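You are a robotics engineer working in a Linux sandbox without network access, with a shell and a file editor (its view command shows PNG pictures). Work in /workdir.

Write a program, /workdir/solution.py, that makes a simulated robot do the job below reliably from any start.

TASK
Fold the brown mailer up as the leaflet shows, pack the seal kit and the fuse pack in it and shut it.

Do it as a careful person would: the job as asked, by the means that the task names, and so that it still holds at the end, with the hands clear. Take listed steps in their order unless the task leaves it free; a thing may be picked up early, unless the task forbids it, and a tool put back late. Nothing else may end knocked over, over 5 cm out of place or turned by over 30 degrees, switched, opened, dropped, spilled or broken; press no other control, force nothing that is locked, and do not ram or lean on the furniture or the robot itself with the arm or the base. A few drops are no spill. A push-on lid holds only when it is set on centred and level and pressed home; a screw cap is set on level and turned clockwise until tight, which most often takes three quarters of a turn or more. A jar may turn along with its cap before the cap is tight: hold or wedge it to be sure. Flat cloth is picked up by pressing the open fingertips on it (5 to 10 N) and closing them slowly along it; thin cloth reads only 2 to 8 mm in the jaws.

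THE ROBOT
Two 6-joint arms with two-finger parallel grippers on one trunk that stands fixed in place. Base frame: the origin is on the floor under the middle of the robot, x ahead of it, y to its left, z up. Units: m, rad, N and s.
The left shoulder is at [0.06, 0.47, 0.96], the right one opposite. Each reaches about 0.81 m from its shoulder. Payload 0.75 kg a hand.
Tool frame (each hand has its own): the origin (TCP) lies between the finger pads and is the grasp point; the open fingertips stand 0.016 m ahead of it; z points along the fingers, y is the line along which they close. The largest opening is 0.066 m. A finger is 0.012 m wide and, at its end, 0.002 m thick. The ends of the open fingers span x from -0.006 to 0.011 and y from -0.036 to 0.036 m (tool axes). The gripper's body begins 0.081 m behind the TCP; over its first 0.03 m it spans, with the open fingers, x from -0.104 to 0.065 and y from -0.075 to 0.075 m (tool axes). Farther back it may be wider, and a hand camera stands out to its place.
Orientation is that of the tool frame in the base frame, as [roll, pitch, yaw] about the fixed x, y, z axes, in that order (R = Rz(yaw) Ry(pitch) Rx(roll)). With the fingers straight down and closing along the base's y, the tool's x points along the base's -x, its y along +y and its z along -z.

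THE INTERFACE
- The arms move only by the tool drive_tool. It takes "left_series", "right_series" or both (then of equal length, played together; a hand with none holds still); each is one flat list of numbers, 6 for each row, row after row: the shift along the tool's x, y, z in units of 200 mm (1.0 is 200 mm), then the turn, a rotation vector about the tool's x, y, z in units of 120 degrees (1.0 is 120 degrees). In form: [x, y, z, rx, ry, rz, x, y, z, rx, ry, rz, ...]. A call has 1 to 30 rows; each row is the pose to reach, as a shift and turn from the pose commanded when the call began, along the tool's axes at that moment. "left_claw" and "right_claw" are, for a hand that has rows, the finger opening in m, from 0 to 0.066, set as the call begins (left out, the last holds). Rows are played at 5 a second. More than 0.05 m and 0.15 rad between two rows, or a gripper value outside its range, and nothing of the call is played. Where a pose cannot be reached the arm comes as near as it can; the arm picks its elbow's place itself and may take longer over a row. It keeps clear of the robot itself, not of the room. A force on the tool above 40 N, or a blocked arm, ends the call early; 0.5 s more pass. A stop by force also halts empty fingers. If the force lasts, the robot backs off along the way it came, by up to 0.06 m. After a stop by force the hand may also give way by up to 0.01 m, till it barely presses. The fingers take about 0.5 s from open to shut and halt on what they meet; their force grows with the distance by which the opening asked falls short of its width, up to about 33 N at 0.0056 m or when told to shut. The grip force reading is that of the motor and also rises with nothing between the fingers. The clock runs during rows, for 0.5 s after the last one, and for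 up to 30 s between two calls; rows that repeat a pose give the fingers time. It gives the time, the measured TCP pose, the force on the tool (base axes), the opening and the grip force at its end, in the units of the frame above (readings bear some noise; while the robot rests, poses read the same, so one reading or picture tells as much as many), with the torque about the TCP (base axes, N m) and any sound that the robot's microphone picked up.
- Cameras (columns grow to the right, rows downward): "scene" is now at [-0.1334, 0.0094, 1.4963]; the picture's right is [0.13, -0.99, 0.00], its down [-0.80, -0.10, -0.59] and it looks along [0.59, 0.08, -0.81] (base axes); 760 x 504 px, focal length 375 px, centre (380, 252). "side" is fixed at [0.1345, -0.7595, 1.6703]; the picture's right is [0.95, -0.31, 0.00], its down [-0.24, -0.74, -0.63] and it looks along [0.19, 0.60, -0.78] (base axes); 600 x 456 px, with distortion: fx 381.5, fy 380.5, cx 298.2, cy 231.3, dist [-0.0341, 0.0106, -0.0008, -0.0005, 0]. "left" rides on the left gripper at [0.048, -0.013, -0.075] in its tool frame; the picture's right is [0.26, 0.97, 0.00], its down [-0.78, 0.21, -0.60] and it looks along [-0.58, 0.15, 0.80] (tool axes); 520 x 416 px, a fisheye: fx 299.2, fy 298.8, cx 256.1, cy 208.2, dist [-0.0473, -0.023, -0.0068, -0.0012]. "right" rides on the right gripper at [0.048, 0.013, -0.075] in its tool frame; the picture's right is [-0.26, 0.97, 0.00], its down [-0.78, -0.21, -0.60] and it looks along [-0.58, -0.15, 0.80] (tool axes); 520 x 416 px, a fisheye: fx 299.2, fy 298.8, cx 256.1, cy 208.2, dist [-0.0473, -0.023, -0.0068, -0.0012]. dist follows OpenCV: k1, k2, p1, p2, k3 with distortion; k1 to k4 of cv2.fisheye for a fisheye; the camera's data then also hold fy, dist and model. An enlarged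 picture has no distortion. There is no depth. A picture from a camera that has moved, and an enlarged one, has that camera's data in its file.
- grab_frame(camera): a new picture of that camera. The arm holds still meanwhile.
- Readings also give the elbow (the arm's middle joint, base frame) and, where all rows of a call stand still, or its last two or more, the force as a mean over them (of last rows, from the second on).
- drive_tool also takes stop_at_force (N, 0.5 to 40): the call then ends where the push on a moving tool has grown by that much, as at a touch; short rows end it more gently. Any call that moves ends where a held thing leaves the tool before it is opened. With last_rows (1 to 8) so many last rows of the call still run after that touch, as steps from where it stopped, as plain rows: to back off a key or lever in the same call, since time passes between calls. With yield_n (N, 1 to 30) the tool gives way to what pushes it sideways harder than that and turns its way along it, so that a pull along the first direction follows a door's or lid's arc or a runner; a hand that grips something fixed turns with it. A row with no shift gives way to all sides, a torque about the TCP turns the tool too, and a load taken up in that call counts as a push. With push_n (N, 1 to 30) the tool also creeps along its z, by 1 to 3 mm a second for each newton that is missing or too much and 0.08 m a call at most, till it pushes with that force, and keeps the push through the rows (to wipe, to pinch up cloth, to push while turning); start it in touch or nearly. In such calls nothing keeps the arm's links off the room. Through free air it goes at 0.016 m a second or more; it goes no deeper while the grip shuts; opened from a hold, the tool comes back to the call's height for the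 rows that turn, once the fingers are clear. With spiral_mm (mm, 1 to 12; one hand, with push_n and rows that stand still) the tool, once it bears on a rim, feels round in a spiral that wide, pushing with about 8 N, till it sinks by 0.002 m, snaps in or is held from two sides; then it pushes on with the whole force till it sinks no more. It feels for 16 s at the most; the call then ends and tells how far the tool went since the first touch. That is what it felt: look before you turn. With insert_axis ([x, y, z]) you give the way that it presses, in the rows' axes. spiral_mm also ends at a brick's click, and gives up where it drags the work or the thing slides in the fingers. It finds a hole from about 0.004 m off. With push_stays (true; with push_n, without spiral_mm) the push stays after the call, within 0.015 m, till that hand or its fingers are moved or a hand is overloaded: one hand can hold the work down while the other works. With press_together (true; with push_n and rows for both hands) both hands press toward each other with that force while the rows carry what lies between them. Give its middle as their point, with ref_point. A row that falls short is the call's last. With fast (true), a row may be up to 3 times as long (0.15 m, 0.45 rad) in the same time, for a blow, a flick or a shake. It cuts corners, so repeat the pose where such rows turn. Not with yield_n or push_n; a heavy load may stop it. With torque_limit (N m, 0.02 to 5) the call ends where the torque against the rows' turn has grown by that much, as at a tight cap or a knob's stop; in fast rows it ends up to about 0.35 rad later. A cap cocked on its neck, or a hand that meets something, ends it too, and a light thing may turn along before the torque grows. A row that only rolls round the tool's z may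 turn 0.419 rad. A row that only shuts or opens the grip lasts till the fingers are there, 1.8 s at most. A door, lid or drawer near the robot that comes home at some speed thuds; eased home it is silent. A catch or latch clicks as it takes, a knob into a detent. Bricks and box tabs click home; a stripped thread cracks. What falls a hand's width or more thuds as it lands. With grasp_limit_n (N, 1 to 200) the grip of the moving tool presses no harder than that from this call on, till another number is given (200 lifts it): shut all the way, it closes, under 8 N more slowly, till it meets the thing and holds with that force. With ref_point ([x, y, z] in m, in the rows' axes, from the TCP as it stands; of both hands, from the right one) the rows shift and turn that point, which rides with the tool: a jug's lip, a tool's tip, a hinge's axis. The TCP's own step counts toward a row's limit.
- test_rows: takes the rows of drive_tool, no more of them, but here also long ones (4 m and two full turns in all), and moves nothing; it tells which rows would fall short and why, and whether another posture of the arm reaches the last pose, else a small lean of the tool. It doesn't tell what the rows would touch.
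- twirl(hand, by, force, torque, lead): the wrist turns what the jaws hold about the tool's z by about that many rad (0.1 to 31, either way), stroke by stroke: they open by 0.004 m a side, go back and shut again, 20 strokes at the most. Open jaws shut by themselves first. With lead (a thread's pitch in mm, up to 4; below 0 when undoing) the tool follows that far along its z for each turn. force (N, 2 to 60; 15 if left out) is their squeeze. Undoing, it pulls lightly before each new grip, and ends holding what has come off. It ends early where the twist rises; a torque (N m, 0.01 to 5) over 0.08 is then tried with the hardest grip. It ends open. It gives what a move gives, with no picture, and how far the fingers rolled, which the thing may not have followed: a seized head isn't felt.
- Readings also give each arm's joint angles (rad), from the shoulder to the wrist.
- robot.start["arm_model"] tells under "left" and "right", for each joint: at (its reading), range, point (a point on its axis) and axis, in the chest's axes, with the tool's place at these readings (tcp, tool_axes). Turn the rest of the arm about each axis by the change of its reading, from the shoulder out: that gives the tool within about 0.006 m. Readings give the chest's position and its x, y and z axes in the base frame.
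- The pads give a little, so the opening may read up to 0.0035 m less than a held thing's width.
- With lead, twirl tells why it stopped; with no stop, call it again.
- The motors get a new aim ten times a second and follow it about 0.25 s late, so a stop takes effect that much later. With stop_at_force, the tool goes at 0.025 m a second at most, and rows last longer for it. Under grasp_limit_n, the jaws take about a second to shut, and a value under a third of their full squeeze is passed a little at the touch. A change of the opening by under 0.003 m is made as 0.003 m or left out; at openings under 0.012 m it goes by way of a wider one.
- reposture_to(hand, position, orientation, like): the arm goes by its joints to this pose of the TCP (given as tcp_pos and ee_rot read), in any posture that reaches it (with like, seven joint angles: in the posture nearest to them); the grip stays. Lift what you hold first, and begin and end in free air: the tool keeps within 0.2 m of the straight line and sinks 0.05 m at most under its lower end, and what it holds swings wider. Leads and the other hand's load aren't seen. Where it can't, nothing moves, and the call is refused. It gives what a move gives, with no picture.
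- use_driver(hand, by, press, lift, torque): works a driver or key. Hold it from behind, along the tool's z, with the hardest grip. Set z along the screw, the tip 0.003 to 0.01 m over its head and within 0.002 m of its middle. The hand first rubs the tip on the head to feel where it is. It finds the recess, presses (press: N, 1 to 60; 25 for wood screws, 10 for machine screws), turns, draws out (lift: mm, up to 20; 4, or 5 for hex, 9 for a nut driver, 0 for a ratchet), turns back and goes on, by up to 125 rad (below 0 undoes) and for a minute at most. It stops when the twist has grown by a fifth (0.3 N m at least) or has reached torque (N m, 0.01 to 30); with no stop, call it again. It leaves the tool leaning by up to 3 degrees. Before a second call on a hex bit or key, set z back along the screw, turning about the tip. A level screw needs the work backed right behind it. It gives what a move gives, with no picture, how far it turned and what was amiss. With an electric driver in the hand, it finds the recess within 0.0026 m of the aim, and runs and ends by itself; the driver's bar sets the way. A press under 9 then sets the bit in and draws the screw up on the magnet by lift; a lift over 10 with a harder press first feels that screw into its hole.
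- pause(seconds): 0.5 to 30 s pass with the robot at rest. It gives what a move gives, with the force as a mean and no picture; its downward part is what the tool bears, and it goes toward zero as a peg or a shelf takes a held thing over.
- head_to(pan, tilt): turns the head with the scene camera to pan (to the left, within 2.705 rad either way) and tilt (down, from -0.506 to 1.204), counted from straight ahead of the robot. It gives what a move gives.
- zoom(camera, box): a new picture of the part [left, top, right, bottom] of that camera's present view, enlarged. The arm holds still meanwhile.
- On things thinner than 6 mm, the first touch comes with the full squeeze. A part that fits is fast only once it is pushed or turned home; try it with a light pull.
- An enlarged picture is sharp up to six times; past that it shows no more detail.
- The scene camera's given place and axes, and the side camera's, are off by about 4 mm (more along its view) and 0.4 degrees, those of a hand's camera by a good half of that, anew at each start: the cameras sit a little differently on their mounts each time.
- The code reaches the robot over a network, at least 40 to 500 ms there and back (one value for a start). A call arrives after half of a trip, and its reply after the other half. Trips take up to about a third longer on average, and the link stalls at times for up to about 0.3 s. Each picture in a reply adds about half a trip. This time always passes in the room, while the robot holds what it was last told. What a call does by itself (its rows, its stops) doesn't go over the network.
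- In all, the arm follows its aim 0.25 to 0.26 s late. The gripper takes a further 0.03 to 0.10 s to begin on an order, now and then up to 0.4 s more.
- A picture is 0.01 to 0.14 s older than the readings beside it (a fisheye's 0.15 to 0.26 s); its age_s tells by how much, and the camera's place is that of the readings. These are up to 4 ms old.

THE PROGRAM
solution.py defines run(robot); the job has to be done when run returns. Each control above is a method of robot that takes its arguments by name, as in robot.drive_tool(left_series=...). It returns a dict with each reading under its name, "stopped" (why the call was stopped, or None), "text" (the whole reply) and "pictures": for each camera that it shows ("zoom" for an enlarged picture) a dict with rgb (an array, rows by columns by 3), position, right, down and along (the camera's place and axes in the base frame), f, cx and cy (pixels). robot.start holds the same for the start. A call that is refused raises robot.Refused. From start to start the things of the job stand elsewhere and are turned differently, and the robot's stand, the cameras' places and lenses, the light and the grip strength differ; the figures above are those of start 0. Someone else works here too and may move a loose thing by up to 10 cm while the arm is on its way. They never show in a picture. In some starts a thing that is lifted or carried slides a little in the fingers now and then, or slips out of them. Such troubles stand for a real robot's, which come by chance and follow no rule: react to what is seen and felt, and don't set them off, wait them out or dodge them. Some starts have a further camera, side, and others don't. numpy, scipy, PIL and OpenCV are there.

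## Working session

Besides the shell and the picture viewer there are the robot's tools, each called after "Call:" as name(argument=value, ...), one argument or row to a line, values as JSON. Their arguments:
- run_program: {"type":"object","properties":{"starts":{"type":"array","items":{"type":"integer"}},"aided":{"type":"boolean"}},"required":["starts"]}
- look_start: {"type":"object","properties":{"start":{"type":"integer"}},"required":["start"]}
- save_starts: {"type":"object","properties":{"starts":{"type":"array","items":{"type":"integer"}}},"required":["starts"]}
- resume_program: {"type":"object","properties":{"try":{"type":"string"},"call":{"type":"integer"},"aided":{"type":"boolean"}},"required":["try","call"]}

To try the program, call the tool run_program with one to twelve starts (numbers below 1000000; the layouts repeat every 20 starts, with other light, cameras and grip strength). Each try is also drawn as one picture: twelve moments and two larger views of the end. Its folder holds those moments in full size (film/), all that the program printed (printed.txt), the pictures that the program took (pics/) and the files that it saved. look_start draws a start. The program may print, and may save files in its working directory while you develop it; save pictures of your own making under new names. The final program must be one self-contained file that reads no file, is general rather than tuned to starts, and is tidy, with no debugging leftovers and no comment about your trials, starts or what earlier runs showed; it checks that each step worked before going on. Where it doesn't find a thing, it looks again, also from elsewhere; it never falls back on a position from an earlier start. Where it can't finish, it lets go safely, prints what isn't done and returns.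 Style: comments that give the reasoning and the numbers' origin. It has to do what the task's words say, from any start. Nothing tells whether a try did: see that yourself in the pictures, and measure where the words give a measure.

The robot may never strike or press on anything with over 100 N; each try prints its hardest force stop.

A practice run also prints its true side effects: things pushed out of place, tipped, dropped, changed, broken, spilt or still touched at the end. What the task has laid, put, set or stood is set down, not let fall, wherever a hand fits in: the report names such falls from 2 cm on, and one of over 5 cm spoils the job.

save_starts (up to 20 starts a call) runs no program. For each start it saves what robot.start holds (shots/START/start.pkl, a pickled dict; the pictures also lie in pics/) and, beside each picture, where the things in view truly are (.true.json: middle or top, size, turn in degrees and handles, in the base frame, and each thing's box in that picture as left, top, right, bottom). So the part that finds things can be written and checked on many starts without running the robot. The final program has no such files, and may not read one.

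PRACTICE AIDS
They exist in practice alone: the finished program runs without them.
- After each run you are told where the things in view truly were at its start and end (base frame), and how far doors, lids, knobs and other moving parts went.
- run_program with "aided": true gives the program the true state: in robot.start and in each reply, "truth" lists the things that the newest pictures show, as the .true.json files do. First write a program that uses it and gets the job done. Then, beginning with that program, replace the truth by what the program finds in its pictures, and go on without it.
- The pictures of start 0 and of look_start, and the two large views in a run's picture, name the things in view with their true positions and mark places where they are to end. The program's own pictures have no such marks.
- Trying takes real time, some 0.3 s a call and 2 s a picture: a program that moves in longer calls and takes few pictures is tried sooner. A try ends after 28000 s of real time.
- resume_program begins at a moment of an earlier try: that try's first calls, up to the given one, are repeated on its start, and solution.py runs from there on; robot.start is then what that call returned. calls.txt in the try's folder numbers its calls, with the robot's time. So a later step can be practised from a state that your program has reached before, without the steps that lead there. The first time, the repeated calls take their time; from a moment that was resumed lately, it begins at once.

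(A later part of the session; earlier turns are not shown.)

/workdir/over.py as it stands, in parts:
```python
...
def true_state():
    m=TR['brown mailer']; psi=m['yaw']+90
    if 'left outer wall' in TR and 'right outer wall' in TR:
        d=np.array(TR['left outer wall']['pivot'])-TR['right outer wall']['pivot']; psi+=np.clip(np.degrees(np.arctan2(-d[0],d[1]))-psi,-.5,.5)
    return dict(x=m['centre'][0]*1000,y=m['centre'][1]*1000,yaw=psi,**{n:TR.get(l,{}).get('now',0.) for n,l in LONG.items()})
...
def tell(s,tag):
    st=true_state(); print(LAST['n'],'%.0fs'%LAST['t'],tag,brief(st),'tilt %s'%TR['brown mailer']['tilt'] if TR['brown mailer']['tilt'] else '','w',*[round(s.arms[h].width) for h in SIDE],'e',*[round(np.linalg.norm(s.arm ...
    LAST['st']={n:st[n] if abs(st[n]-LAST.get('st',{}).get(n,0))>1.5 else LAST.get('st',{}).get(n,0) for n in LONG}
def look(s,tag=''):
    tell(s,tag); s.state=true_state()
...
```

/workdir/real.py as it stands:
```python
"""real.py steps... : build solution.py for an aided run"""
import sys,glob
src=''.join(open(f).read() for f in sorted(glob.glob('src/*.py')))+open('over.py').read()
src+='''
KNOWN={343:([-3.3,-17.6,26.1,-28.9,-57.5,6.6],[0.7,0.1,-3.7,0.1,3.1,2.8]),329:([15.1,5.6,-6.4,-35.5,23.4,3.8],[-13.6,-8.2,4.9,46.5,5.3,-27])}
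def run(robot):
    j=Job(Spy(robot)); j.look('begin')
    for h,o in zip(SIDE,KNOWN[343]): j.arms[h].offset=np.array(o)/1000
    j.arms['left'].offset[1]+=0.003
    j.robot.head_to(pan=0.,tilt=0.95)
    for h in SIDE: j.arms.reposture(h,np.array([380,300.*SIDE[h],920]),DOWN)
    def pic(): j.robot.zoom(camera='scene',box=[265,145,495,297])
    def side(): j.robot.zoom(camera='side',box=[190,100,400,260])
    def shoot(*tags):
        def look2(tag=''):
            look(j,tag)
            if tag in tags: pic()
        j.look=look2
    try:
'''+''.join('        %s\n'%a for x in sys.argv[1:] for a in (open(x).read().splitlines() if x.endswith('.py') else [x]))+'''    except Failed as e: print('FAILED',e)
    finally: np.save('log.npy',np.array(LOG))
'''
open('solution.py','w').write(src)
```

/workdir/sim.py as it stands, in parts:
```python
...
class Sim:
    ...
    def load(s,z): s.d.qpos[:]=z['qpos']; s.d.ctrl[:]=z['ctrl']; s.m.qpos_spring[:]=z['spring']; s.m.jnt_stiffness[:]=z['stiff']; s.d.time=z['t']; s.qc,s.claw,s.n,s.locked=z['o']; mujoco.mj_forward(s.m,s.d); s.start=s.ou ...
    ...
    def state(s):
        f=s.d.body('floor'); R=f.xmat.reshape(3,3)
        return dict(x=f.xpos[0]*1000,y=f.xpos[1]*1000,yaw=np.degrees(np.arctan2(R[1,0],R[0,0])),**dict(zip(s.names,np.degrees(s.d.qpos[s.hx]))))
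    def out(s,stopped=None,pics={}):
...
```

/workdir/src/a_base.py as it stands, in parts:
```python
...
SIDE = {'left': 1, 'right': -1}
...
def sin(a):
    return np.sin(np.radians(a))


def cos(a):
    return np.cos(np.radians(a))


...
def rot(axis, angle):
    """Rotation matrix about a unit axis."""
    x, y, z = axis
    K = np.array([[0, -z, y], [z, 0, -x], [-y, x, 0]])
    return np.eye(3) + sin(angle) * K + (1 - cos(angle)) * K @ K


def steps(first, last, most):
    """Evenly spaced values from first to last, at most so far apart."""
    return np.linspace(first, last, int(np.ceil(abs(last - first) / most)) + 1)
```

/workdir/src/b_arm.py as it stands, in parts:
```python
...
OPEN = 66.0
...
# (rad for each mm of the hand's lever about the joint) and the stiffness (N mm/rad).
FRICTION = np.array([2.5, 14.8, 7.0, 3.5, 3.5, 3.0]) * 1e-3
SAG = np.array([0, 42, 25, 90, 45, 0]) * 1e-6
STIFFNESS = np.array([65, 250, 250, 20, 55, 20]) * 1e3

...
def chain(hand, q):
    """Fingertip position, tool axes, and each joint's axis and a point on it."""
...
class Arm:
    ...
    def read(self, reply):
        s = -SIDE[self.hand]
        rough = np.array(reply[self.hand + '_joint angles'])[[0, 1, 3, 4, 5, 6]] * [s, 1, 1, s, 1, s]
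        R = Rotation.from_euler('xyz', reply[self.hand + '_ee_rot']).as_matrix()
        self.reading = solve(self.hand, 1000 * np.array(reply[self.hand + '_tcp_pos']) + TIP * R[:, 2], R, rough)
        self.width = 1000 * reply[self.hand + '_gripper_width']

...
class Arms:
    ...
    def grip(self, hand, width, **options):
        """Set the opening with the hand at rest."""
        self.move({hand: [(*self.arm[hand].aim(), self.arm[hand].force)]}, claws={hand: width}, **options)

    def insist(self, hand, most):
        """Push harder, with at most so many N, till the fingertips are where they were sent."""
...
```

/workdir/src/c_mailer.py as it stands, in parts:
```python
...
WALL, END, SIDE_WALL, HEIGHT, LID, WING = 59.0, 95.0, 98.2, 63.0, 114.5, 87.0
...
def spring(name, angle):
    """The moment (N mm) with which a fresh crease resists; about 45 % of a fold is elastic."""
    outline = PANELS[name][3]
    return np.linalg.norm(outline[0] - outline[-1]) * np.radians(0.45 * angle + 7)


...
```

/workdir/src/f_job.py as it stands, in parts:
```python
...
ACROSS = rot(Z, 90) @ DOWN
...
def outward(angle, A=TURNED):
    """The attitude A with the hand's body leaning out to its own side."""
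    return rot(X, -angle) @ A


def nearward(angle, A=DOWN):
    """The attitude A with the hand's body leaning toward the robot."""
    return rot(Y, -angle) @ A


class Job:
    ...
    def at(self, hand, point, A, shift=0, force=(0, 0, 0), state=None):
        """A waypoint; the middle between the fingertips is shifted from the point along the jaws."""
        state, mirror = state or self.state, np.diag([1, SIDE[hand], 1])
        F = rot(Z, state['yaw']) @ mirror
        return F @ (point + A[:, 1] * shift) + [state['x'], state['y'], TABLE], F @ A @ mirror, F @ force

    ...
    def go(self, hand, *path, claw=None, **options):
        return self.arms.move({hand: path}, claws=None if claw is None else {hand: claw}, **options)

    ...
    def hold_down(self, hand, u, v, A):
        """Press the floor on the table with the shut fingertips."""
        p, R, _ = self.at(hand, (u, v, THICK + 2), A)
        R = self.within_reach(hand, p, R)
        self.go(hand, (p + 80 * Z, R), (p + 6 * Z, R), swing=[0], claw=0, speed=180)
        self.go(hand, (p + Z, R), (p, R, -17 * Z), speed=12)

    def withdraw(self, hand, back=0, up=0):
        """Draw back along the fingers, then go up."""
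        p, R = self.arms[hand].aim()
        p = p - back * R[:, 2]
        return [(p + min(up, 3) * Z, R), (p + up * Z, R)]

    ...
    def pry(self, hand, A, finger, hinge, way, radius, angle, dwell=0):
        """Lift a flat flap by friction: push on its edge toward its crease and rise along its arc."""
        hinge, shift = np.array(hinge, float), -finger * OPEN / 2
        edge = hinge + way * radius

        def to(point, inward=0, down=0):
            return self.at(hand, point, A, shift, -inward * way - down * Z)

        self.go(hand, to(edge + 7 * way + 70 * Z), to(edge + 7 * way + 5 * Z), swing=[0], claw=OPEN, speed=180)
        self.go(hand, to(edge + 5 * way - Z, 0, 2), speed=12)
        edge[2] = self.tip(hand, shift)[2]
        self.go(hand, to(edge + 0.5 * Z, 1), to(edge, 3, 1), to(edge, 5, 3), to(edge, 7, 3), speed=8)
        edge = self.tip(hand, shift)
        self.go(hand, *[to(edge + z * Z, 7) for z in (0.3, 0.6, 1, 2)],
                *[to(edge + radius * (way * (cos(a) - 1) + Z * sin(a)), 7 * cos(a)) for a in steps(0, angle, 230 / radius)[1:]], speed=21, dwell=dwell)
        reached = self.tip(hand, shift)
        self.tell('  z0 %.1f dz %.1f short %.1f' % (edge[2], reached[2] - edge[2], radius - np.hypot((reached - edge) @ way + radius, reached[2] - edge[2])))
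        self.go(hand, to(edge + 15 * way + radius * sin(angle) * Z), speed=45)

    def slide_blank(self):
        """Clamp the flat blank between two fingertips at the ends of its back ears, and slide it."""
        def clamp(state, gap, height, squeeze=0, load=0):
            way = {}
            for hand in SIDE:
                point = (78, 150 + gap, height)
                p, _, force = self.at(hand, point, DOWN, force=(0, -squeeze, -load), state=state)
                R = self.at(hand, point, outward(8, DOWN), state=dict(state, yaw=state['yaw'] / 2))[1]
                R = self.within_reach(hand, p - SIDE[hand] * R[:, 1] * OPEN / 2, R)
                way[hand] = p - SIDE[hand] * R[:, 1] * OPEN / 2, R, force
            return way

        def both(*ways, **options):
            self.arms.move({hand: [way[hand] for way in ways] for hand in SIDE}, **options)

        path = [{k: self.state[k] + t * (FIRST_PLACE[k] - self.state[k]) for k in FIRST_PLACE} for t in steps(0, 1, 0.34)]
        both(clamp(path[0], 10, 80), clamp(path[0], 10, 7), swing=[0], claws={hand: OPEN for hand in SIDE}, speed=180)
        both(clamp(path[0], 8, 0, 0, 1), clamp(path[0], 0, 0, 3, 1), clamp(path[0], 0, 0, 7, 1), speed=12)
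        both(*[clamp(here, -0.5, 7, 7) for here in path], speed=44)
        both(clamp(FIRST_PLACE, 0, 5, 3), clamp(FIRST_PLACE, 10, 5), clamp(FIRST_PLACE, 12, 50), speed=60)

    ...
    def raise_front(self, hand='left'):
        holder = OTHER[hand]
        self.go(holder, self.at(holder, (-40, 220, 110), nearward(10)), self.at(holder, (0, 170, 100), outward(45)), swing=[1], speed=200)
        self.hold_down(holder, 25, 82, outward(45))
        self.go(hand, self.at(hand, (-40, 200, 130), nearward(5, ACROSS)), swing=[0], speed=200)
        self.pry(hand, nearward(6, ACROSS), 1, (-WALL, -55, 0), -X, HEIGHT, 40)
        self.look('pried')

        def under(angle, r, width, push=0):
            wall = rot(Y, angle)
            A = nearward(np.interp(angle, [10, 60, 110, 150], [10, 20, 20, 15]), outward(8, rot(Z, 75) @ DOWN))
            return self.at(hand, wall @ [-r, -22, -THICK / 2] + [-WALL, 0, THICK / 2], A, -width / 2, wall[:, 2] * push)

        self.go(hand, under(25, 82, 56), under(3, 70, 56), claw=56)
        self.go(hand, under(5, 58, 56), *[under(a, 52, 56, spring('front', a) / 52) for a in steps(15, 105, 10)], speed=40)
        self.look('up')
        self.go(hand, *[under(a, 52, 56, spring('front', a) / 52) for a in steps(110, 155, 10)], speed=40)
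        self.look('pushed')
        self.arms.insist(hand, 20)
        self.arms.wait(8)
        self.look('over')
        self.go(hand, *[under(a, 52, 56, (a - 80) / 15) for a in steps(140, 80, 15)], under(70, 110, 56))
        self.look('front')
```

Call:
run_program(
  starts=[6,14,3,8],
  aided=true,
)

```text
start 6: the program ran to its end; ended at 98 s after 48 calls; force stops 0; side effects: none; picture: runs/028_start6/film.png
truly, at the start (base frame, m): brown mailer middle [0.343, -0.005, 0.741], turned -83.0 degrees; seal kit middle [0.539, 0.279, 0.749], turned 55.0 degrees; brown mailer inside top [0.347, -0.004, 0.743], turned -83.0 degrees; fuse pack middle [0.5, -0.23, 0.749], turned -88.0 degrees; brown mailer left outer wall middle [0.327, 0.124, 0.741], turned to -0.0 degrees (shut 90.0, open 0.0); brown mailer left wall top middle [0.323, 0.159, 0.741], turned to 0.0 degrees (shut 90.0, open 0.0); brown mailer left inner wall middle [0.318, 0.193, 0.741], turned to 0.0 degrees (shut 90.0, open 0.0); brown mailer left back ear middle [0.416, 0.126, 0.741], turned to 0.0 degrees (shut 90.0, open 0.0); brown mailer left front ear middle [0.239, 0.104, 0.741], turned to -0.0 degrees (shut 90.0, open 0.0); brown mailer back wall middle [0.433, 0.006, 0.741], turned to -0.0 degrees (shut 90.0, open 0.0); brown mailer front wall middle [0.253, -0.016, 0.741], turned to 0.0 degrees (shut 90.0, open 0.0); brown mailer left lid wing middle [0.508, 0.127, 0.741], turned to 0.0 degrees (shut 90.0, open 0.0); brown mailer lid middle [0.521, 0.017, 0.741], turned to -0.0 degrees (shut 90.0, open 0.0); brown mailer right outer wall middle [0.359, -0.134, 0.741], turned to -0.0 degrees (shut 90.0, open 0.0); brown mailer right back ear middle [0.446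, -0.114, 0.741], turned to 0.0 degrees (shut 90.0, open 0.0); brown mailer right front ear middle [0.269, -0.136, 0.741], turned to -0.0 degrees (shut 90.0, open 0.0)
truly, at the end (base frame, m): brown mailer middle [0.343, -0.005, 0.741], turned -83.0 degrees; seal kit middle [0.539, 0.279, 0.749], turned 55.0 degrees; brown mailer inside top [0.347, -0.004, 0.743], turned -83.0 degrees; fuse pack middle [0.5, -0.23, 0.749], turned -88.0 degrees; brown mailer left lid wing middle [0.508, 0.127, 0.741], turned to 0.0 degrees (shut 90.0, open 0.0); brown mailer right lid wing middle [0.535, -0.093, 0.741], turned to 0.0 degrees (shut 90.0, open 0.0); brown mailer right back ear middle [0.446, -0.114, 0.741], turned to 0.0 degrees (shut 90.0, open 0.0); brown mailer left back ear middle [0.416, 0.126, 0.741], turned to 0.0 degrees (shut 90.0, open 0.0); brown mailer tuck flap middle [0.605, 0.027, 0.741], turned to -0.0 degrees (shut 90.0, open 0.0); brown mailer lid middle [0.521, 0.017, 0.741], turned to -0.0 degrees (shut 90.0, open 0.0); brown mailer right inner wall middle [0.367, -0.203, 0.741], turned to 0.0 degrees (shut 90.0, open 0.0); leaflet middle [0.767, -0.032, 0.873], turned -90.0 degrees; brown mailer right wall top middle [0.363, -0.169, 0.741], turned to 0.0 degrees (shut 90.0, open 0.0); brown mailer right outer wall middle [0.359, -0.134, 0.741], turned to -0.0 degrees (shut 90.0, open 0.0); brown mailer back wall middle [0.433, 0.006, 0.741], turned to -0.0 degrees (shut 90.0, open 0.0); brown mailer left inner wall middle [0.318, 0.193, 0.741], turned to 0.0 degrees (shut 90.0, open 0.0)
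truly, parts that move: brown mailer left outer wall turns from 90 (shut) to 0 (open) degrees: -0 at the start, -0 to -0 on the way, -0 at the end; brown mailer left wall top turns from 90 (shut) to 0 (open) degrees: 0 at the start, 0 to 0 on the way, 0 at the end; brown mailer left inner wall turns from 90 (shut) to 0 (open) degrees: 0 at the start, 0 to 0 on the way, 0 at the end; brown mailer left back ear turns from 90 (shut) to 0 (open) degrees: 0 at the start, 0 to 0 on the way, 0 at the end; brown mailer left front ear turns from 90 (shut) to 0 (open) degrees: -0 at the start, -0 to -0 on the way, -0 at the end; brown mailer back wall turns from 90 (shut) to 0 (open) degrees: -0 at the start, -0 to -0 on the way, -0 at the end; brown mailer front wall turns from 90 (shut) to 0 (open) degrees: 0 at the start, 0 to 0 on the way, 0 at the end; brown mailer left lid wing turns from 90 (shut) to 0 (open) degrees: 0 at the start, 0 to 0 on the way, 0 at the end
0 0s begin 343 -5 7.0 |   w 66 66 e 0 0

start 14: the program ran to its end; ended at 95 s after 48 calls; force stops 0; side effects: none; picture: runs/028_start14/film.png
truly, at the start (base frame, m): brown mailer middle [0.329, 0.047, 0.741], turned -98.0 degrees; seal kit middle [0.545, 0.277, 0.749], turned 99.0 degrees; brown mailer inside top [0.333, 0.047, 0.743], turned -98.0 degrees; fuse pack middle [0.546, -0.152, 0.749], turned -3.0 degrees; brown mailer left inner wall middle [0.357, 0.245, 0.741], turned to 0.0 degrees (shut 90.0, open 0.0); brown mailer left wall top middle [0.352, 0.211, 0.741], turned to 0.0 degrees (shut 90.0, open 0.0); brown mailer left back ear middle [0.434, 0.155, 0.741], turned to 0.0 degrees (shut 90.0, open 0.0); brown mailer left outer wall middle [0.347,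 0.176, 0.741], turned to -0.0 degrees (shut 90.0, open 0.0); brown mailer left lid wing middle [0.523, 0.132, 0.741], turned to 0.0 degrees (shut 90.0, open 0.0); brown mailer right outer wall middle [0.312, -0.081, 0.741], turned to -0.0 degrees (shut 90.0, open 0.0); brown mailer right wall top middle [0.307, -0.116, 0.741], turned to 0.0 degrees (shut 90.0, open 0.0); brown mailer right back ear middle [0.401, -0.085, 0.741], turned to 0.0 degrees (shut 90.0, open 0.0); brown mailer right inner wall middle [0.302, -0.15, 0.741], turned to 0.0 degrees (shut 90.0, open 0.0); brown mailer right front ear middle [0.224, -0.06, 0.741], turned to -0.0 degrees (shut 90.0, open 0.0); brown mailer left front ear middle [0.258, 0.18, 0.741], turned to -0.0 degrees (shut 90.0, open 0.0); brown mailer back wall middle [0.419, 0.035, 0.741], turned to -0.0 degrees (shut 90.0, open 0.0)
truly, at the end (base frame, m): brown mailer middle [0.329, 0.047, 0.741], turned -98.0 degrees; seal kit middle [0.545, 0.277, 0.749], turned 99.0 degrees; brown mailer inside top [0.333, 0.047, 0.743], turned -98.0 degrees; fuse pack middle [0.546, -0.152, 0.749], turned -3.0 degrees; brown mailer left lid wing middle [0.523, 0.132, 0.741], turned to 0.0 degrees (shut 90.0, open 0.0); brown mailer right lid wing middle [0.493, -0.087, 0.741], turned to 0.0 degrees (shut 90.0, open 0.0); brown mailer left back ear middle [0.434, 0.155, 0.741], turned to 0.0 degrees (shut 90.0, open 0.0); brown mailer lid middle [0.507, 0.023, 0.741], turned to -0.0 degrees (shut 90.0, open 0.0); brown mailer tuck flap middle [0.592, 0.011, 0.741], turned to -0.0 degrees (shut 90.0, open 0.0); brown mailer right back ear middle [0.401, -0.085, 0.741], turned to 0.0 degrees (shut 90.0, open 0.0); brown mailer left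 inner wall middle [0.357, 0.245, 0.741], turned to 0.0 degrees (shut 90.0, open 0.0); brown mailer left wall top middle [0.352, 0.211, 0.741], turned to 0.0 degrees (shut 90.0, open 0.0); brown mailer left outer wall middle [0.347, 0.176, 0.741], turned to -0.0 degrees (shut 90.0, open 0.0); brown mailer back wall middle [0.419, 0.035, 0.741], turned to -0.0 degrees (shut 90.0, open 0.0); leaflet middle [0.774, 0.028, 0.873], turned -90.0 degrees; brown mailer right inner wall middle [0.302, -0.15, 0.741], turned to 0.0 degrees (shut 90.0, open 0.0)
truly, parts that move: brown mailer left inner wall turns from 90 (shut) to 0 (open) degrees: 0 at the start, 0 to 0 on the way, 0 at the end; brown mailer left wall top turns from 90 (shut) to 0 (open) degrees: 0 at the start, 0 to 0 on the way, 0 at the end; brown mailer left back ear turns from 90 (shut) to 0 (open) degrees: 0 at the start, 0 to 0 on the way, 0 at the end; brown mailer left outer wall turns from 90 (shut) to 0 (open) degrees: -0 at the start, -0 to -0 on the way, -0 at the end; brown mailer left lid wing turns from 90 (shut) to 0 (open) degrees: 0 at the start, 0 to 0 on the way, 0 at the end; brown mailer right outer wall turns from 90 (shut) to 0 (open) degrees: -0 at the start, -0 to -0 on the way, -0 at the end; brown mailer right wall top turns from 90 (shut) to 0 (open) degrees: 0 at the start, 0 to 0 on the way, 0 at the end; brown mailer right back ear turns from 90 (shut) to 0 (open) degrees: 0 at the start, 0 to 0 on the way, 0 at the end
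0 0s begin 329 47 -7.9 |   w 66 66 e 0 0

start 3: the program ran to its end; ended at 105 s after 48 calls; force stops 0; side effects: none; picture: runs/028_start3/film.png
truly, at the start (base frame, m): brown mailer middle [0.366, 0.125, 0.741], turned -60.0 degrees; seal kit middle [0.358, 0.451, 0.749], turned 67.0 degrees; brown mailer inside top [0.369, 0.127, 0.743], turned -60.0 degrees; fuse pack middle [0.369, -0.286, 0.749], turned -44.0 degrees; brown mailer left outer wall middle [0.302, 0.238, 0.741], turned to -0.0 degrees (shut 90.0, open 0.0); brown mailer left back ear middle [0.384, 0.275, 0.741], turned to 0.0 degrees (shut 90.0, open 0.0); brown mailer left wall top middle [0.285, 0.269, 0.741], turned to 0.0 degrees (shut 90.0, open 0.0); brown mailer left inner wall middle [0.268, 0.299, 0.741], turned to 0.0 degrees (shut 90.0, open 0.0); brown mailer right front ear middle [0.348, -0.024, 0.741], turned to -0.0 degrees (shut 90.0, open 0.0); brown mailer left front ear middle [0.229, 0.187, 0.741], turned to -0.0 degrees (shut 90.0, open 0.0); brown mailer back wall middle [0.445, 0.17, 0.741], turned to -0.0 degrees (shut 90.0, open 0.0); brown mailer front wall middle [0.287, 0.081, 0.741], turned to 0.0 degrees (shut 90.0, open 0.0); brown mailer left lid wing middle [0.468, 0.31, 0.741], turned to 0.0 degrees (shut 90.0, open 0.0); brown mailer right outer wall middle [0.43, 0.012, 0.741], turned to -0.0 degrees (shut 90.0, open 0.0); brown mailer lid middle [0.522, 0.214, 0.741], turned to -0.0 degrees (shut 90.0, open 0.0); brown mailer right wall top middle [0.447, -0.018, 0.741], turned to 0.0 degrees (shut 90.0, open 0.0)
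truly, at the end (base frame, m): brown mailer middle [0.366, 0.125, 0.741], turned -60.0 degrees; seal kit middle [0.358, 0.451, 0.749], turned 67.0 degrees; brown mailer inside top [0.369, 0.127, 0.743], turned -60.0 degrees; fuse pack middle [0.369, -0.286, 0.749], turned -44.0 degrees; brown mailer tuck flap middle [0.596, 0.256, 0.741], turned to -0.0 degrees (shut 90.0, open 0.0); brown mailer lid middle [0.522, 0.214, 0.741], turned to -0.0 degrees (shut 90.0, open 0.0); brown mailer right lid wing middle [0.577, 0.118, 0.741], turned to 0.0 degrees (shut 90.0, open 0.0); brown mailer back wall middle [0.445, 0.17, 0.741], turned to -0.0 degrees (shut 90.0, open 0.0); brown mailer left lid wing middle [0.468, 0.31, 0.741], turned to 0.0 degrees (shut 90.0, open 0.0); brown mailer right back ear middle [0.503, 0.064, 0.741], turned to 0.0 degrees (shut 90.0, open 0.0); brown mailer right inner wall middle [0.464, -0.048, 0.741], turned to 0.0 degrees (shut 90.0, open 0.0); brown mailer left back ear middle [0.384, 0.275, 0.741], turned to 0.0 degrees (shut 90.0, open 0.0); leaflet middle [0.752, 0.03, 0.873], turned -91.0 degrees; brown mailer right wall top middle [0.447, -0.018, 0.741], turned to 0.0 degrees (shut 90.0, open 0.0); brown mailer right outer wall middle [0.43, 0.012, 0.741], turned to -0.0 degrees (shut 90.0, open 0.0); brown mailer left outer wall middle [0.302, 0.238, 0.741], turned to -0.0 degrees (shut 90.0, open 0.0)
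truly, parts that move: brown mailer left outer wall turns from 90 (shut) to 0 (open) degrees: -0 at the start, -0 to -0 on the way, -0 at the end; brown mailer left back ear turns from 90 (shut) to 0 (open) degrees: 0 at the start, 0 to 0 on the way, 0 at the end; brown mailer left wall top turns from 90 (shut) to 0 (open) degrees: 0 at the start, 0 to 0 on the way, 0 at the end; brown mailer left inner wall turns from 90 (shut) to 0 (open) degrees: 0 at the start, 0 to 0 on the way, 0 at the end; brown mailer right front ear turns from 90 (shut) to 0 (open) degrees: -0 at the start, -0 to -0 on the way, -0 at the end; brown mailer left front ear turns from 90 (shut) to 0 (open) degrees: -0 at the start, -0 to -0 on the way, -0 at the end; brown mailer back wall turns from 90 (shut) to 0 (open) degrees: -0 at the start, -0 to -0 on the way, -0 at the end; brown mailer front wall turns from 90 (shut) to 0 (open) degrees: 0 at the start, 0 to 0 on the way, 0 at the end
0 0s begin 366 125 29.6 |   w 66 66 e 0 0

start 8: the program ran to its end; ended at 106 s after 48 calls; force stops 0; side effects: none; picture: runs/028_start8/film.png
truly, at the start (base frame, m): brown mailer middle [0.254, -0.029, 0.741], turned -66.0 degrees; seal kit middle [0.517, 0.317, 0.749], turned 60.0 degrees; brown mailer inside top [0.257, -0.027, 0.743], turned -66.0 degrees; fuse pack middle [0.529, -0.331, 0.749], turned 45.0 degrees; brown mailer left back ear middle [0.287, 0.118, 0.741], turned to 0.0 degrees (shut 90.0, open 0.0); brown mailer left lid wing middle [0.374, 0.145, 0.741], turned to 0.0 degrees (shut 90.0, open 0.0); brown mailer back wall middle [0.337, 0.008, 0.741], turned to -0.0 degrees (shut 90.0, open 0.0); brown mailer lid middle [0.418, 0.043, 0.741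], turned to -0.0 degrees (shut 90.0, open 0.0); brown mailer right wall top middle [0.32, -0.18, 0.741], turned to 0.0 degrees (shut 90.0, open 0.0); brown mailer right outer wall middle [0.306, -0.148, 0.741], turned to -0.0 degrees (shut 90.0, open 0.0); brown mailer left outer wall middle [0.201, 0.09, 0.741], turned to -0.0 degrees (shut 90.0, open 0.0); brown mailer right inner wall middle [0.333, -0.211, 0.741], turned to 0.0 degrees (shut 90.0, open 0.0); brown mailer left wall top middle [0.187, 0.122, 0.741], turned to 0.0 degrees (shut 90.0, open 0.0); brown mailer right back ear middle [0.384, -0.104, 0.741], turned to 0.0 degrees (shut 90.0, open 0.0); brown mailer right front ear middle [0.221, -0.176, 0.741], turned to -0.0 degrees (shut 90.0, open 0.0); brown mailer tuck flap middle [0.496, 0.077, 0.741], turned to -0.0 degrees (shut 90.0, open 0.0)
truly, at the end (base frame, m): brown mailer middle [0.254, -0.029, 0.741], turned -66.0 degrees; seal kit middle [0.517, 0.317, 0.749], turned 60.0 degrees; brown mailer inside top [0.257, -0.027, 0.743], turned -66.0 degrees; fuse pack middle [0.529, -0.331, 0.749], turned 45.0 degrees; brown mailer tuck flap middle [0.496, 0.077, 0.741], turned to -0.0 degrees (shut 90.0, open 0.0); brown mailer right lid wing middle [0.463, -0.058, 0.741], turned to 0.0 degrees (shut 90.0, open 0.0); leaflet middle [0.716, -0.017, 0.873], turned -93.0 degrees; brown mailer left lid wing middle [0.374, 0.145, 0.741], turned to 0.0 degrees (shut 90.0, open 0.0); brown mailer right back ear middle [0.384, -0.104, 0.741], turned to 0.0 degrees (shut 90.0, open 0.0); brown mailer lid middle [0.418, 0.043, 0.741], turned to -0.0 degrees (shut 90.0, open 0.0); brown mailer right inner wall middle [0.333, -0.211, 0.741], turned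 to 0.0 degrees (shut 90.0, open 0.0); brown mailer right wall top middle [0.32, -0.18, 0.741], turned to 0.0 degrees (shut 90.0, open 0.0); brown mailer right outer wall middle [0.306, -0.148, 0.741], turned to -0.0 degrees (shut 90.0, open 0.0); brown mailer left back ear middle [0.287, 0.118, 0.741], turned to 0.0 degrees (shut 90.0, open 0.0); brown mailer back wall middle [0.337, 0.008, 0.741], turned to -0.0 degrees (shut 90.0, open 0.0); brown mailer right front ear middle [0.221, -0.176, 0.741], turned to -0.0 degrees (shut 90.0, open 0.0)
truly, parts that move: brown mailer left back ear turns from 90 (shut) to 0 (open) degrees: 0 at the start, 0 to 0 on the way, 0 at the end; brown mailer left lid wing turns from 90 (shut) to 0 (open) degrees: 0 at the start, 0 to 0 on the way, 0 at the end; brown mailer back wall turns from 90 (shut) to 0 (open) degrees: -0 at the start, -0 to -0 on the way, -0 at the end; brown mailer lid turns from 90 (shut) to 0 (open) degrees: -0 at the start, -0 to -0 on the way, -0 at the end; brown mailer right wall top turns from 90 (shut) to 0 (open) degrees: 0 at the start, 0 to 0 on the way, 0 at the end; brown mailer right outer wall turns from 90 (shut) to 0 (open) degrees: -0 at the start, -0 to -0 on the way, -0 at the end; brown mailer left outer wall turns from 90 (shut) to 0 (open) degrees: -0 at the start, -0 to -0 on the way, -0 at the end; brown mailer right inner wall turns from 90 (shut) to 0 (open) degrees: 0 at the start, 0 to 0 on the way, 0 at the end
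0 0s begin 254 -29 23.7 |   w 66 66 e 0 0
```

```bash
cd /workdir && cat > tmp/fitj.py <<'E'
import sys
for f in('a_base','b_arm','c_mailer'): exec(open(f'/workdir/src/{f}.py').read())
np.set_printoptions(suppress=True,precision=1,linewidth=200)
ALL=[]
for st in(6,14,3,8):
  L=np.load(f'runs/028_start{st}/log.npy')
  for h in SIDE:
    R=L[(L[:,1]==SIDE[h])&(L[:,0]>3)]; k=np.arange(len(R))%5
    E=(R[:,17:23]-R[:,23:29])*1000; S=R[:,8:14]; lev=[]; dp=[]
    for r in R:
        tip,Rm,axes,pts=chain(h,r[2:8]); lev.append(np.cross(axes,pts[3]+100*Rm[:,2]-pts)[:,2]); dp.append(chain(h,r[23:29])[0]-tip)
    lev=np.array(lev); dp=np.array(dp); out=[]
    for j in range(6):
        m=(abs(S[:,j])==1)&(k>0); A=np.c_[S[m,j],lev[m,j]/1000]; c=np.linalg.lstsq(A,E[m,j],rcond=None)[0]; out.append('%.1f/%.0f(%.1f)'%(*c,(A@c-E[m,j]).std()))
    print(st,h,*out,'| rms by kind',[np.sqrt((dp[k==i]**2).mean(0)) for i in range(5)])
    if st==6 and h=='left':
        for i in range(0,len(R),5): print(lev[i,1:5],*[ (E[i:i+5,j]) for j in (1,2)],S[i:i+5,1],S[i:i+5,2])
E
python tmp/fitj.py
```

```text
6 left 2.5/0(1.7) 14.0/40(2.4) 5.5/30(4.0) 2.5/66(2.9) 3.1/-13(3.4) 3.0/0(2.9) | rms by kind [array([0.7, 0.8, 1.1]), array([0.8, 0.5, 1.3]), array([0.9, 0.4, 1.4]), array([0.8, 0.6, 1.3]), array([1.1, 0.6, 1.3])]
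[-363.4 -272.8    2.5    4.6] [-24.   -0.3 -28.   -0.6 -27.3] [-14.7  -2.2  -9.9 -14.1   2.7] [-1.  1. -1.  1. -1.] [-1.  1. -1. -1.  1.]
[-319.6 -240.4  -31.3    3.1] [-23.3 -23.   -1.8 -22.3   1. ] [  3.5 -10.4  -1.4  -1.4 -18.5] [-1. -1.  1. -1.  1.] [ 1. -1.  1.  1. -1.]
[-539.2 -287.6    2.8    4.6] [ -5.   -5.6 -41.5  -6.8 -37.3] [-14.2 -14.2  -1.1 -20.4  -4.7] [ 1.  1. -1.  1. -1.] [-1. -1.  1. -1.  1.]
[-433.5 -265.2   21.8   -4.5] [-33.8 -28.8  -4.8  -5.7 -34.3] [  3.5  -3.2 -12.3  -0.6  -8.5] [-1. -1.  1.  1. -1.] [ 1.  1. -1.  1. -1.]
[-429.  -239.8  -51.4   39.3] [ -4.  -33.8  -6.  -29.4  -3.6] [  0.5   4.4  -9.5 -11.7  -4.6] [ 1. -1.  1. -1.  1.] [ 1.  1. -1. -1.  1.]
[-509.  -293.2    8.2  -11.5] [ -4.5 -34.7  -5.7 -33.   -3. ] [-17.9  -1.6 -12.5  -5.3 -20.7] [ 1. -1.  1. -1.  1.] [-1.  1. -1.  1. -1.]
[-434.9 -262.7    2.3    4.6] [-30.6  -5.4 -33.4  -3.4 -30.1] [ -2.3  -0.1  -6.9 -11.7  -4.6] [-1.  1. -1.  1. -1.] [ 1.  1. -1. -1.  1.]
[-455.7 -257.9  -50.8   23.2] [ -5.3  -5.6 -33.2  -3.  -32.9] [ 2.4 -7.6  0.3 -2.7 -8.8] [ 1.  1. -1.  1. -1.] [ 1. -1.  1.  1. -1.]
[-574.8 -301.3    7.    -3. ] [ -7.1 -35.9  -5.6  -4.2 -35.2] [-14.2 -23.4  -1.9 -19.2 -13.5] [ 1. -1.  1.  1. -1.] [-1. -1.  1. -1.  1.]
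6 right 2.7/0(1.4) 13.0/40(2.6) 5.9/26(3.6) 2.3/96(3.0) 2.5/49(3.6) 2.0/0(4.1) | rms by kind [array([0.6, 1.1, 1.7]), array([0.7, 0.7, 1.6]), array([0.5, 0.6, 0.7]), array([0.9, 0.4, 1.5]), array([1.3, 0.8, 1.2])]
14 left 3.0/0(2.0) 13.2/43(3.5) 2.9/20(4.9) 3.1/49(3.2) 2.2/60(3.8) 2.9/0(3.4) | rms by kind [array([1.6, 1. , 1.7]), array([1.1, 1. , 1.5]), array([0.8, 1.1, 1.3]), array([1.3, 1. , 1.1]), array([1.3, 1.1, 1.3])]
14 right 2.2/0(2.1) 12.8/42(2.9) 6.0/27(4.1) 1.6/61(3.1) 3.0/24(3.0) 2.3/0(4.8) | rms by kind [array([1.1, 1.4, 1.7]), array([1.1, 0.8, 1.6]), array([0.6, 0.9, 1.3]), array([1.2, 0.9, 2. ]), array([0.9, 0.7, 1.1])]
3 left 3.1/0(1.7) 14.0/39(2.8) 6.6/32(3.5) 2.2/86(2.5) 2.9/34(2.7) 2.4/0(3.7) | rms by kind [array([0.7, 1.7, 1.3]), array([1.1, 1. , 1.2]), array([0.7, 0.6, 0.8]), array([0.6, 0.8, 1.3]), array([0.9, 0.9, 1. ])]
3 right 3.1/0(1.7) 13.1/42(3.8) 5.8/23(4.0) 3.0/62(2.3) 3.4/-10(3.3) 1.2/0(3.6) | rms by kind [array([0.7, 0.7, 1.4]), array([0.6, 0.6, 1.7]), array([0.5, 1. , 1.4]), array([0.8, 0.8, 1.5]), array([0.7, 0.5, 1. ])]
8 left 2.3/0(1.6) 13.3/39(2.4) 6.6/30(2.7) 3.0/28(2.8) 2.6/56(2.8) 2.8/0(3.7) | rms by kind [array([1.1, 0.8, 1.7]), array([0.5, 0.7, 1.1]), array([0.8, 0.5, 1.1]), array([0.7, 0.5, 1.4]), array([0.7, 0.5, 1.2])]
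8 right 3.2/0(1.4) 13.7/42(2.9) 5.8/28(3.3) 1.6/46(2.8) 3.7/58(2.5) 3.2/0(3.1) | rms by kind [array([1. , 0.6, 1.2]), array([0.7, 0.8, 1.4]), array([0.7, 0.5, 1.1]), array([1.1, 0.6, 1. ]), array([0.6, 0.7, 1. ])]
```

```bash
cd /workdir && python - <<'E'
import re
s=open('src/b_arm.py').read()
s=s.replace("FRICTION = np.array([2.5, 14.8, 7.0, 3.5, 3.5, 3.0]) * 1e-3","FRICTION = np.array([2.7, 14.0, 6.0, 2.5, 3.0, 2.5]) * 1e-3").replace("[0, 42, 25, 90, 45, 0]","[0, 41, 27, 65, 35, 0]").replace("[65, 250, 250, 20, 55, 20]","[65, 250, 250, 40, 55, 20]")
open('src/b_arm.py','w').write(s)
E
cat > tmp/x.py <<'E'
def pry(hand,A,finger,hinge,way,radius,angle,F,D,tag):
    hinge, shift = np.array(hinge, float), -finger * OPEN / 2
    edge = hinge + way * radius
    def to(point, inward=0, down=0): return j.at(hand, point, A, shift, -inward * way - down * Z)
    j.go(hand, to(edge + 7 * way + 25 * Z), to(edge + 6 * way + 5 * Z), swing=[0], claw=OPEN, speed=180)
    j.go(hand, to(edge + 5 * way - Z, 0, 5), speed=12)
    a=j.tip(hand, shift); edge[2] = a[2]
    j.go(hand, to(edge + 5*way + 0.4 * Z), to(edge + 0.4 * Z, 1), to(edge+0.4*Z, F), speed=10)
    b=j.tip(hand, shift)
    j.go(hand, to(edge-0.5*Z, F, D), speed=10)
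    edge = j.tip(hand, shift)
    j.go(hand, *[to(edge + z * Z, F) for z in (0, 0.3, 0.6, 1, 2)], *[to(edge + radius * (way * (cos(a) - 1) + Z * sin(a)), F * cos(a)) for a in steps(0, angle, 230 / radius)[1:]], speed=21)
    print(tag,a[[0,2]].round(1),b[[0,2]].round(1),edge[[0,2]].round(1),j.tip(hand,shift)[[0,2]].round(1),'front',true_state()['front'])
    j.go(hand, to(edge + 15 * way + radius * sin(angle) * Z), speed=45)
j.go('right', j.at('right', (0, 170, 100), outward(45)), swing=[0], speed=200); j.hold_down('right', 25, 82, outward(45))
j.go('left', j.at('left', (-100,-55, 80), nearward(5,ACROSS)), swing=[0], speed=200)
for lean,v,F,D in ((6,-55,7,3),(6,-55,7,9),(6,-55,4,9),(0,-55,7,9),(0,-55,4,9),(6,-40,7,9),(6,-40,4,9),(0,-40,7,9),(0,-40,4,9),(-6,-30,7,9),(-6,-30,4,9),(12,-30,7,9),(12,-30,4,9)):
    j.state=true_state(); pry('left', nearward(lean, ACROSS), 1, (-WALL, v, 0), -X, HEIGHT, 10,F,D,(lean,v,F,D))
j.look()
E
python real.py tmp/x.py
```

```text
(no output)
```

Call:
resume_program(
  try="023_start6",
  call=40,
  aided=true,
)

```text
start 6: the program ran to its end; ended at 236 s after 85 calls; force stops 0; side effects: spares mailer is still touched; picture: runs/029_start6/film.png
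truly, at the start (base frame, m): brown mailer middle [0.343, -0.005, 0.741], turned -83.0 degrees; seal kit middle [0.539, 0.279, 0.749], turned 55.0 degrees; brown mailer inside top [0.347, -0.004, 0.743], turned -83.0 degrees; fuse pack middle [0.5, -0.23, 0.749], turned -88.0 degrees; brown mailer left outer wall middle [0.327, 0.124, 0.741], turned to -0.0 degrees (shut 90.0, open 0.0); brown mailer left wall top middle [0.323, 0.159, 0.741], turned to 0.0 degrees (shut 90.0, open 0.0); brown mailer left inner wall middle [0.318, 0.193, 0.741], turned to 0.0 degrees (shut 90.0, open 0.0); brown mailer left back ear middle [0.416, 0.126, 0.741], turned to 0.0 degrees (shut 90.0, open 0.0); brown mailer left front ear middle [0.239, 0.104, 0.741], turned to -0.0 degrees (shut 90.0, open 0.0); brown mailer back wall middle [0.433, 0.006, 0.741], turned to -0.0 degrees (shut 90.0, open 0.0); brown mailer front wall middle [0.253, -0.016, 0.741], turned to 0.0 degrees (shut 90.0, open 0.0); brown mailer left lid wing middle [0.508, 0.127, 0.741], turned to 0.0 degrees (shut 90.0, open 0.0); brown mailer lid middle [0.521, 0.017, 0.741], turned to -0.0 degrees (shut 90.0, open 0.0); brown mailer right outer wall middle [0.359, -0.134, 0.741], turned to -0.0 degrees (shut 90.0, open 0.0); brown mailer right back ear middle [0.446, -0.114, 0.741], turned to 0.0 degrees (shut 90.0, open 0.0); brown mailer right front ear middle [0.269, -0.136, 0.741], turned to -0.0 degrees (shut 90.0, open 0.0)
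truly, at the end (base frame, m): brown mailer middle [0.405, 0.001, 0.741], turned -90.0 degrees; seal kit middle [0.539, 0.279, 0.749], turned 55.0 degrees; brown mailer inside top [0.409, 0.001, 0.743], turned -90.0 degrees; fuse pack middle [0.5, -0.23, 0.749], turned -88.0 degrees; brown mailer right outer wall middle [0.404, -0.129, 0.742], turned to 0.0 degrees (shut 90.0, open 0.0); brown mailer front wall middle [0.315, 0.002, 0.742], turned to 0.5 degrees (shut 90.0, open 0.0); brown mailer right back ear middle [0.474, -0.119, 0.771], turned to -13.1 degrees (shut 90.0, open 0.0); brown mailer right wall top middle [0.404, -0.163, 0.742], turned to -0.0 degrees (shut 90.0, open 0.0); brown mailer right front ear middle [0.315, -0.119, 0.742], turned to 0.1 degrees (shut 90.0, open 0.0); brown mailer back wall middle [0.469, 0.001, 0.773], turned to 81.8 degrees (shut 90.0, open 0.0); brown mailer right inner wall middle [0.404, -0.198, 0.742], turned to 0.0 degrees (shut 90.0, open 0.0); brown mailer right lid wing middle [0.502, -0.109, 0.854], turned to -1.2 degrees (shut 90.0, open 0.0); brown mailer lid middle [0.502, 0.001, 0.854], turned to -21.9 degrees (shut 90.0, open 0.0); brown mailer left front ear middle [0.317, 0.123, 0.742], turned to 0.7 degrees (shut 90.0, open 0.0); brown mailer left outer wall middle [0.406, 0.131, 0.742], turned to 0.0 degrees (shut 90.0, open 0.0); brown mailer left back ear middle [0.469, 0.122, 0.771], turned to -0.0 degrees (shut 90.0, open 0.0)
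truly, parts that move: brown mailer left outer wall turns from 90 (shut) to 0 (open) degrees: -0 at the start, -0 to -0 on the way, 0 at the end; brown mailer left wall top turns from 90 (shut) to 0 (open) degrees: 0 at the start, 0 to 0 on the way, 0 at the end; brown mailer left inner wall turns from 90 (shut) to 0 (open) degrees: 0 at the start, 0 to 0 on the way, -0 at the end; brown mailer left back ear turns from 90 (shut) to 0 (open) degrees: 0 at the start, 0 to 0 on the way, -0 at the end; brown mailer left front ear turns from 90 (shut) to 0 (open) degrees: -0 at the start, -0 to 0.8 on the way, 0.7 at the end; brown mailer back wall turns from 90 (shut) to 0 (open) degrees: -0 at the start, -0 to 82.2 on the way, 81.8 at the end; brown mailer front wall turns from 90 (shut) to 0 (open) degrees: 0 at the start, 0 to 6.7 on the way, 0.5 at the end; brown mailer left lid wing turns from 90 (shut) to 0 (open) degrees: 0 at the start, -1.1 to 0 on the way, -1.1 at the end
0 94s begin 403 1 0.0 | back=82 lid=-22 rbe=-13  w 30 0 e 0 0
(6, -55, 7, 3) [-126.9   -0.1] [-118.6    1.5] [-118.5   -0.3] [-118.     7.1] front 6.7
(6, -55, 7, 9) [-126.5   -0.1] [-118.4    1.4] [-118.4   -0.2] [-118.     5.9] front 5.9
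(6, -55, 4, 9) [-128.    -0.3] [-118.4    1. ] [-118.4   -0.3] [-107.4    8.5] front 0.9
(0, -55, 7, 9) [-125.     2.6] [-82.7   3.7] [-83.7   2.7] [-48.6  12.7] front -0.0
(0, -55, 4, 9) [-126.2    2.3] [-99.1   4.5] [-99.    2.7] [-76.5  12.1] front -0.0
(6, -40, 7, 9) [-127.9   -0.1] [-117.9   -0.3] [-117.7   -0.2] [-117.6    5.9] front 5.8
(6, -40, 4, 9) [-126.6   -0.2] [-118.2    0.4] [-118.    -0.2] [-118.     6.9] front 1.9
(0, -40, 7, 9) [-124.6    2.3] [-84.7   2.9] [-85.    2.6] [-50.2  14.6] front -0.0
(0, -40, 4, 9) [-127.8    2.7] [-100.3    5.4] [-100.     2.8] [-79.2  13. ] front -0.0
(-6, -30, 7, 9) [-125.8    8.8] [-87.5  10.2] [-87.1   7.5] [-55.   16.9] front 0.0
(-6, -30, 4, 9) [-127.3    9.5] [-101.3   11.3] [-101.     7.9] [-79.8  17.5] front 0.0
(12, -30, 7, 9) [-128.   -0.] [-119.1    1.9] [-119.     0.2] [-118.9    6.1] front 5.9
(12, -30, 4, 9) [-125.4    0.1] [-119.    1.] [-119.1    0.1] [-98.   11.6] front 0.5
85 236s  405 1 -0.3 |   w 66 0 e 2 2
```

```bash
cd /workdir && python - <<'E'
s=open('src/f_job.py').read()
a=s.index("        self.go(hand, to(edge + 7 * way + 70 * Z)"); b=s.index("    def slide_blank")
s=s[:a]+'''        self.go(hand, to(edge + 7 * way + 70 * Z), to(edge + 7 * way + 5 * Z), swing=[0], claw=OPEN, speed=180)
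        self.go(hand, to(edge + 6 * way - Z, 0, 5), speed=12)
        edge[2] = self.tip(hand, shift)[2]
        self.go(hand, to(edge + 6 * way + 0.3 * Z), to(edge + 0.2 * Z, 1), to(edge, 4), to(edge, 8), to(edge - 0.5 * Z, 8, 5), speed=10)
        edge = self.tip(hand, shift)
        self.go(hand, *[to(edge + z * Z, 8) for z in (0, 0.3, 0.6, 1, 2)],
                *[to(edge + radius * (way * (cos(a) - 1) + Z * sin(a)), 8 * cos(a)) for a in steps(0, angle, 230 / radius)[1:]], speed=21, dwell=dwell)
        reached = self.tip(hand, shift)
        self.tell('  z0 %.1f dz %.1f short %.1f' % (edge[2], reached[2] - edge[2], radius - np.hypot((reached - edge) @ way + radius, reached[2] - edge[2])))
        self.go(hand, to(edge + 15 * way + radius * sin(angle) * Z), speed=45)

'''+s[b:]
s+='''
    def fold_ears(self, hand='left'):
        """Push each ear round from outside with the shut fingertips."""
        A = outward(46)
        for wall, way in (('back', 1), ('front', -1)):
            ear, tilt = '%s %s ear' % (hand, wall), rot(Y, way * (90 - self.state[wall]))

            def behind(angle, r=30, push=0):
                along, normal = tilt @ [-way * sin(angle), cos(angle), 0], tilt @ [-way * cos(angle), -sin(angle), 0]
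                point = [way * WALL, END, 0] + tilt @ Z * 28 + r * along - np.interp(angle, [0, 90], [8, 3]) * normal
                return self.at(hand, point, A, force=normal * push)

            first = min(self.state[ear], 0) - 15
            self.go(hand, self.at(hand, (0, 200, 60), A), self.at(hand, (way * 90, 170, 32), A), swing=[0], claw=0, speed=180)
            self.go(hand, behind(first, 66), behind(first, 38), *[behind(a, 30, spring(ear, max(a, 0)) / 30) for a in steps(first, 128, 15)[1:]], speed=50, dwell=5)
            self.look('ear')
            self.go(hand, behind(90, 30, 0.5), behind(70, 45), behind(50, 75))
            self.look('left')

    def hold1(self):
        self.go('right', *self.withdraw('right', back=10, up=5))
        self.hold_down('right', 0, 45, outward(30))

    def lift_side(self, hand='left'):
        self.pry(hand, outward(8), -1, (0, 164, 0), Y, 65, 42, dwell=5)
        self.look('pried')

        def to(v, z, lean, shift):
            return self.at(hand, (0, v, z), outward(lean), shift)

        self.go(hand, to(245, 25, 48, 20), to(238, 4, 48, 20), claw=40)
        self.go(hand, to(210, 4, 48, 20), to(195, 20, 48, 20), speed=40)
        self.look('under')
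        self.go(hand, *[to(SIDE_WALL + 98 * cos(a), 98 * sin(a), np.interp(a, [20, 80], [48, 5]), 20) for a in steps(15, 90, 10)], speed=80)
        self.look('up')
        self.go(hand, to(150, 95, 25, 20), to(185, 140, 30, 20), to(250, 100, 25, 20))
        self.look('free')

    def roll_in(self, hand='left'):
        def to(v, z, lean, shift, push=0, down=0):
            return self.at(hand, (-5, v, z), outward(lean), shift, (0, -push, -down))

        self.go(hand, to(200, 60, 25, -33), claw=OPEN)
        self.go(hand, to(140, 80, 25, -33), to(105, 95, 25, -33, 1), speed=70)
        self.look('upright')
        self.go(hand, to(80, 92, 22, -33, 1.5), to(62, 80, 20, -33, 1.5, 1), to(52, 68, 18, -33, 1, 1), speed=50)
        self.look('over')
        self.go(hand, to(50, 55, 10, -26, 0, 1), to(50, 40, 0, -26, 0, 1), claw=52, speed=40)
        self.look('down')
        self.go(hand, to(100, 25, 0, 17), claw=34, speed=40)
        self.look('narrow')
        self.go(hand, to(100, 18, 0, 10), claw=20, speed=40)
        self.look('narrow')
        self.go(hand, to(100, 18, 0, 5), speed=40)
        self.arms.grip(hand, 0)
        self.look('pinched')
'''
s=s.replace("self.arms.insist(hand, 20)","self.arms.insist(hand, 12)")
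open('src/f_job.py','w').write(s)
E
python loc.py 6 raise_back raise_front hold1 fold_ears lift_side roll_in -v 200,35,520,20,60,16,60,60
```

```text
0 95s begin 409 -5 0.3 | back=80 lid=-17 lbe=6 rbe=-12  w 30 0 e 0 0
   WARN 7 {'left limit q2'}
8 120s   z0 0.2 dz 45.0 short -0.5 410 -5 0.3 | front=45 back=78 lbe=8  w 66 0 e 6 1
9 121s pried 410 -5 0.3 | front=16  w 66 0 e 1 1
11 129s up 411 -5 0.0 | front=104 rbe=-10  w 56 0 e 2 1
12 132s pushed 421 -6 -1.8 | front=145 lfe=-39 rfe=-39  w 56 0 e 16 10
16 144s over 421 -6 -1.7 | front=150 lfe=-64 rfe=-64  w 56 0 e 2 9
17 147s front 421 -5 -1.7 | front=88 lfe=-34 rfe=-34  w 56 0 e 0 9
   WARN 19 {'right limit q6'}
   touch 19 R:rail/R wing=0mm R:d405/R wing=0mm L:rail/R:d405=21N
   WARN 20 {'right limit q6'}
   touch 22 L:rail/L wing=12.5N
22 165s ear 431 9 2.6 | front=85 back=97 lid=-56 lbe=14 lw=79  w 0 0 e 39 2
   touch 23 L:rail/L wing=1.9N R:fish/R wing=1.1N
23 167s left 425 11 5.8 | lid=-25 lbe=18 lw=34 lt=2 rw=-4  w 0 0 e 13 2
   STOP 25 row 4 {'left': array([30., 28., 22.]), 'right': array([-1., -2., 21.])}
   touch 25 deck/L:d405=33N
STOP 25 force
aceback (most recent call last):
  File "/workdir/loc.py", line 16, in <module>
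    f,*args=a.split(':'); getattr(j,f)(*args)
                          ~~~~~~~~~~~~^^^^^^^
  File "<string>", line 486, in fold_ears
  File "<string>", line 329, in go
  File "<string>", line 211, in move
Failed: force

real 5s
```

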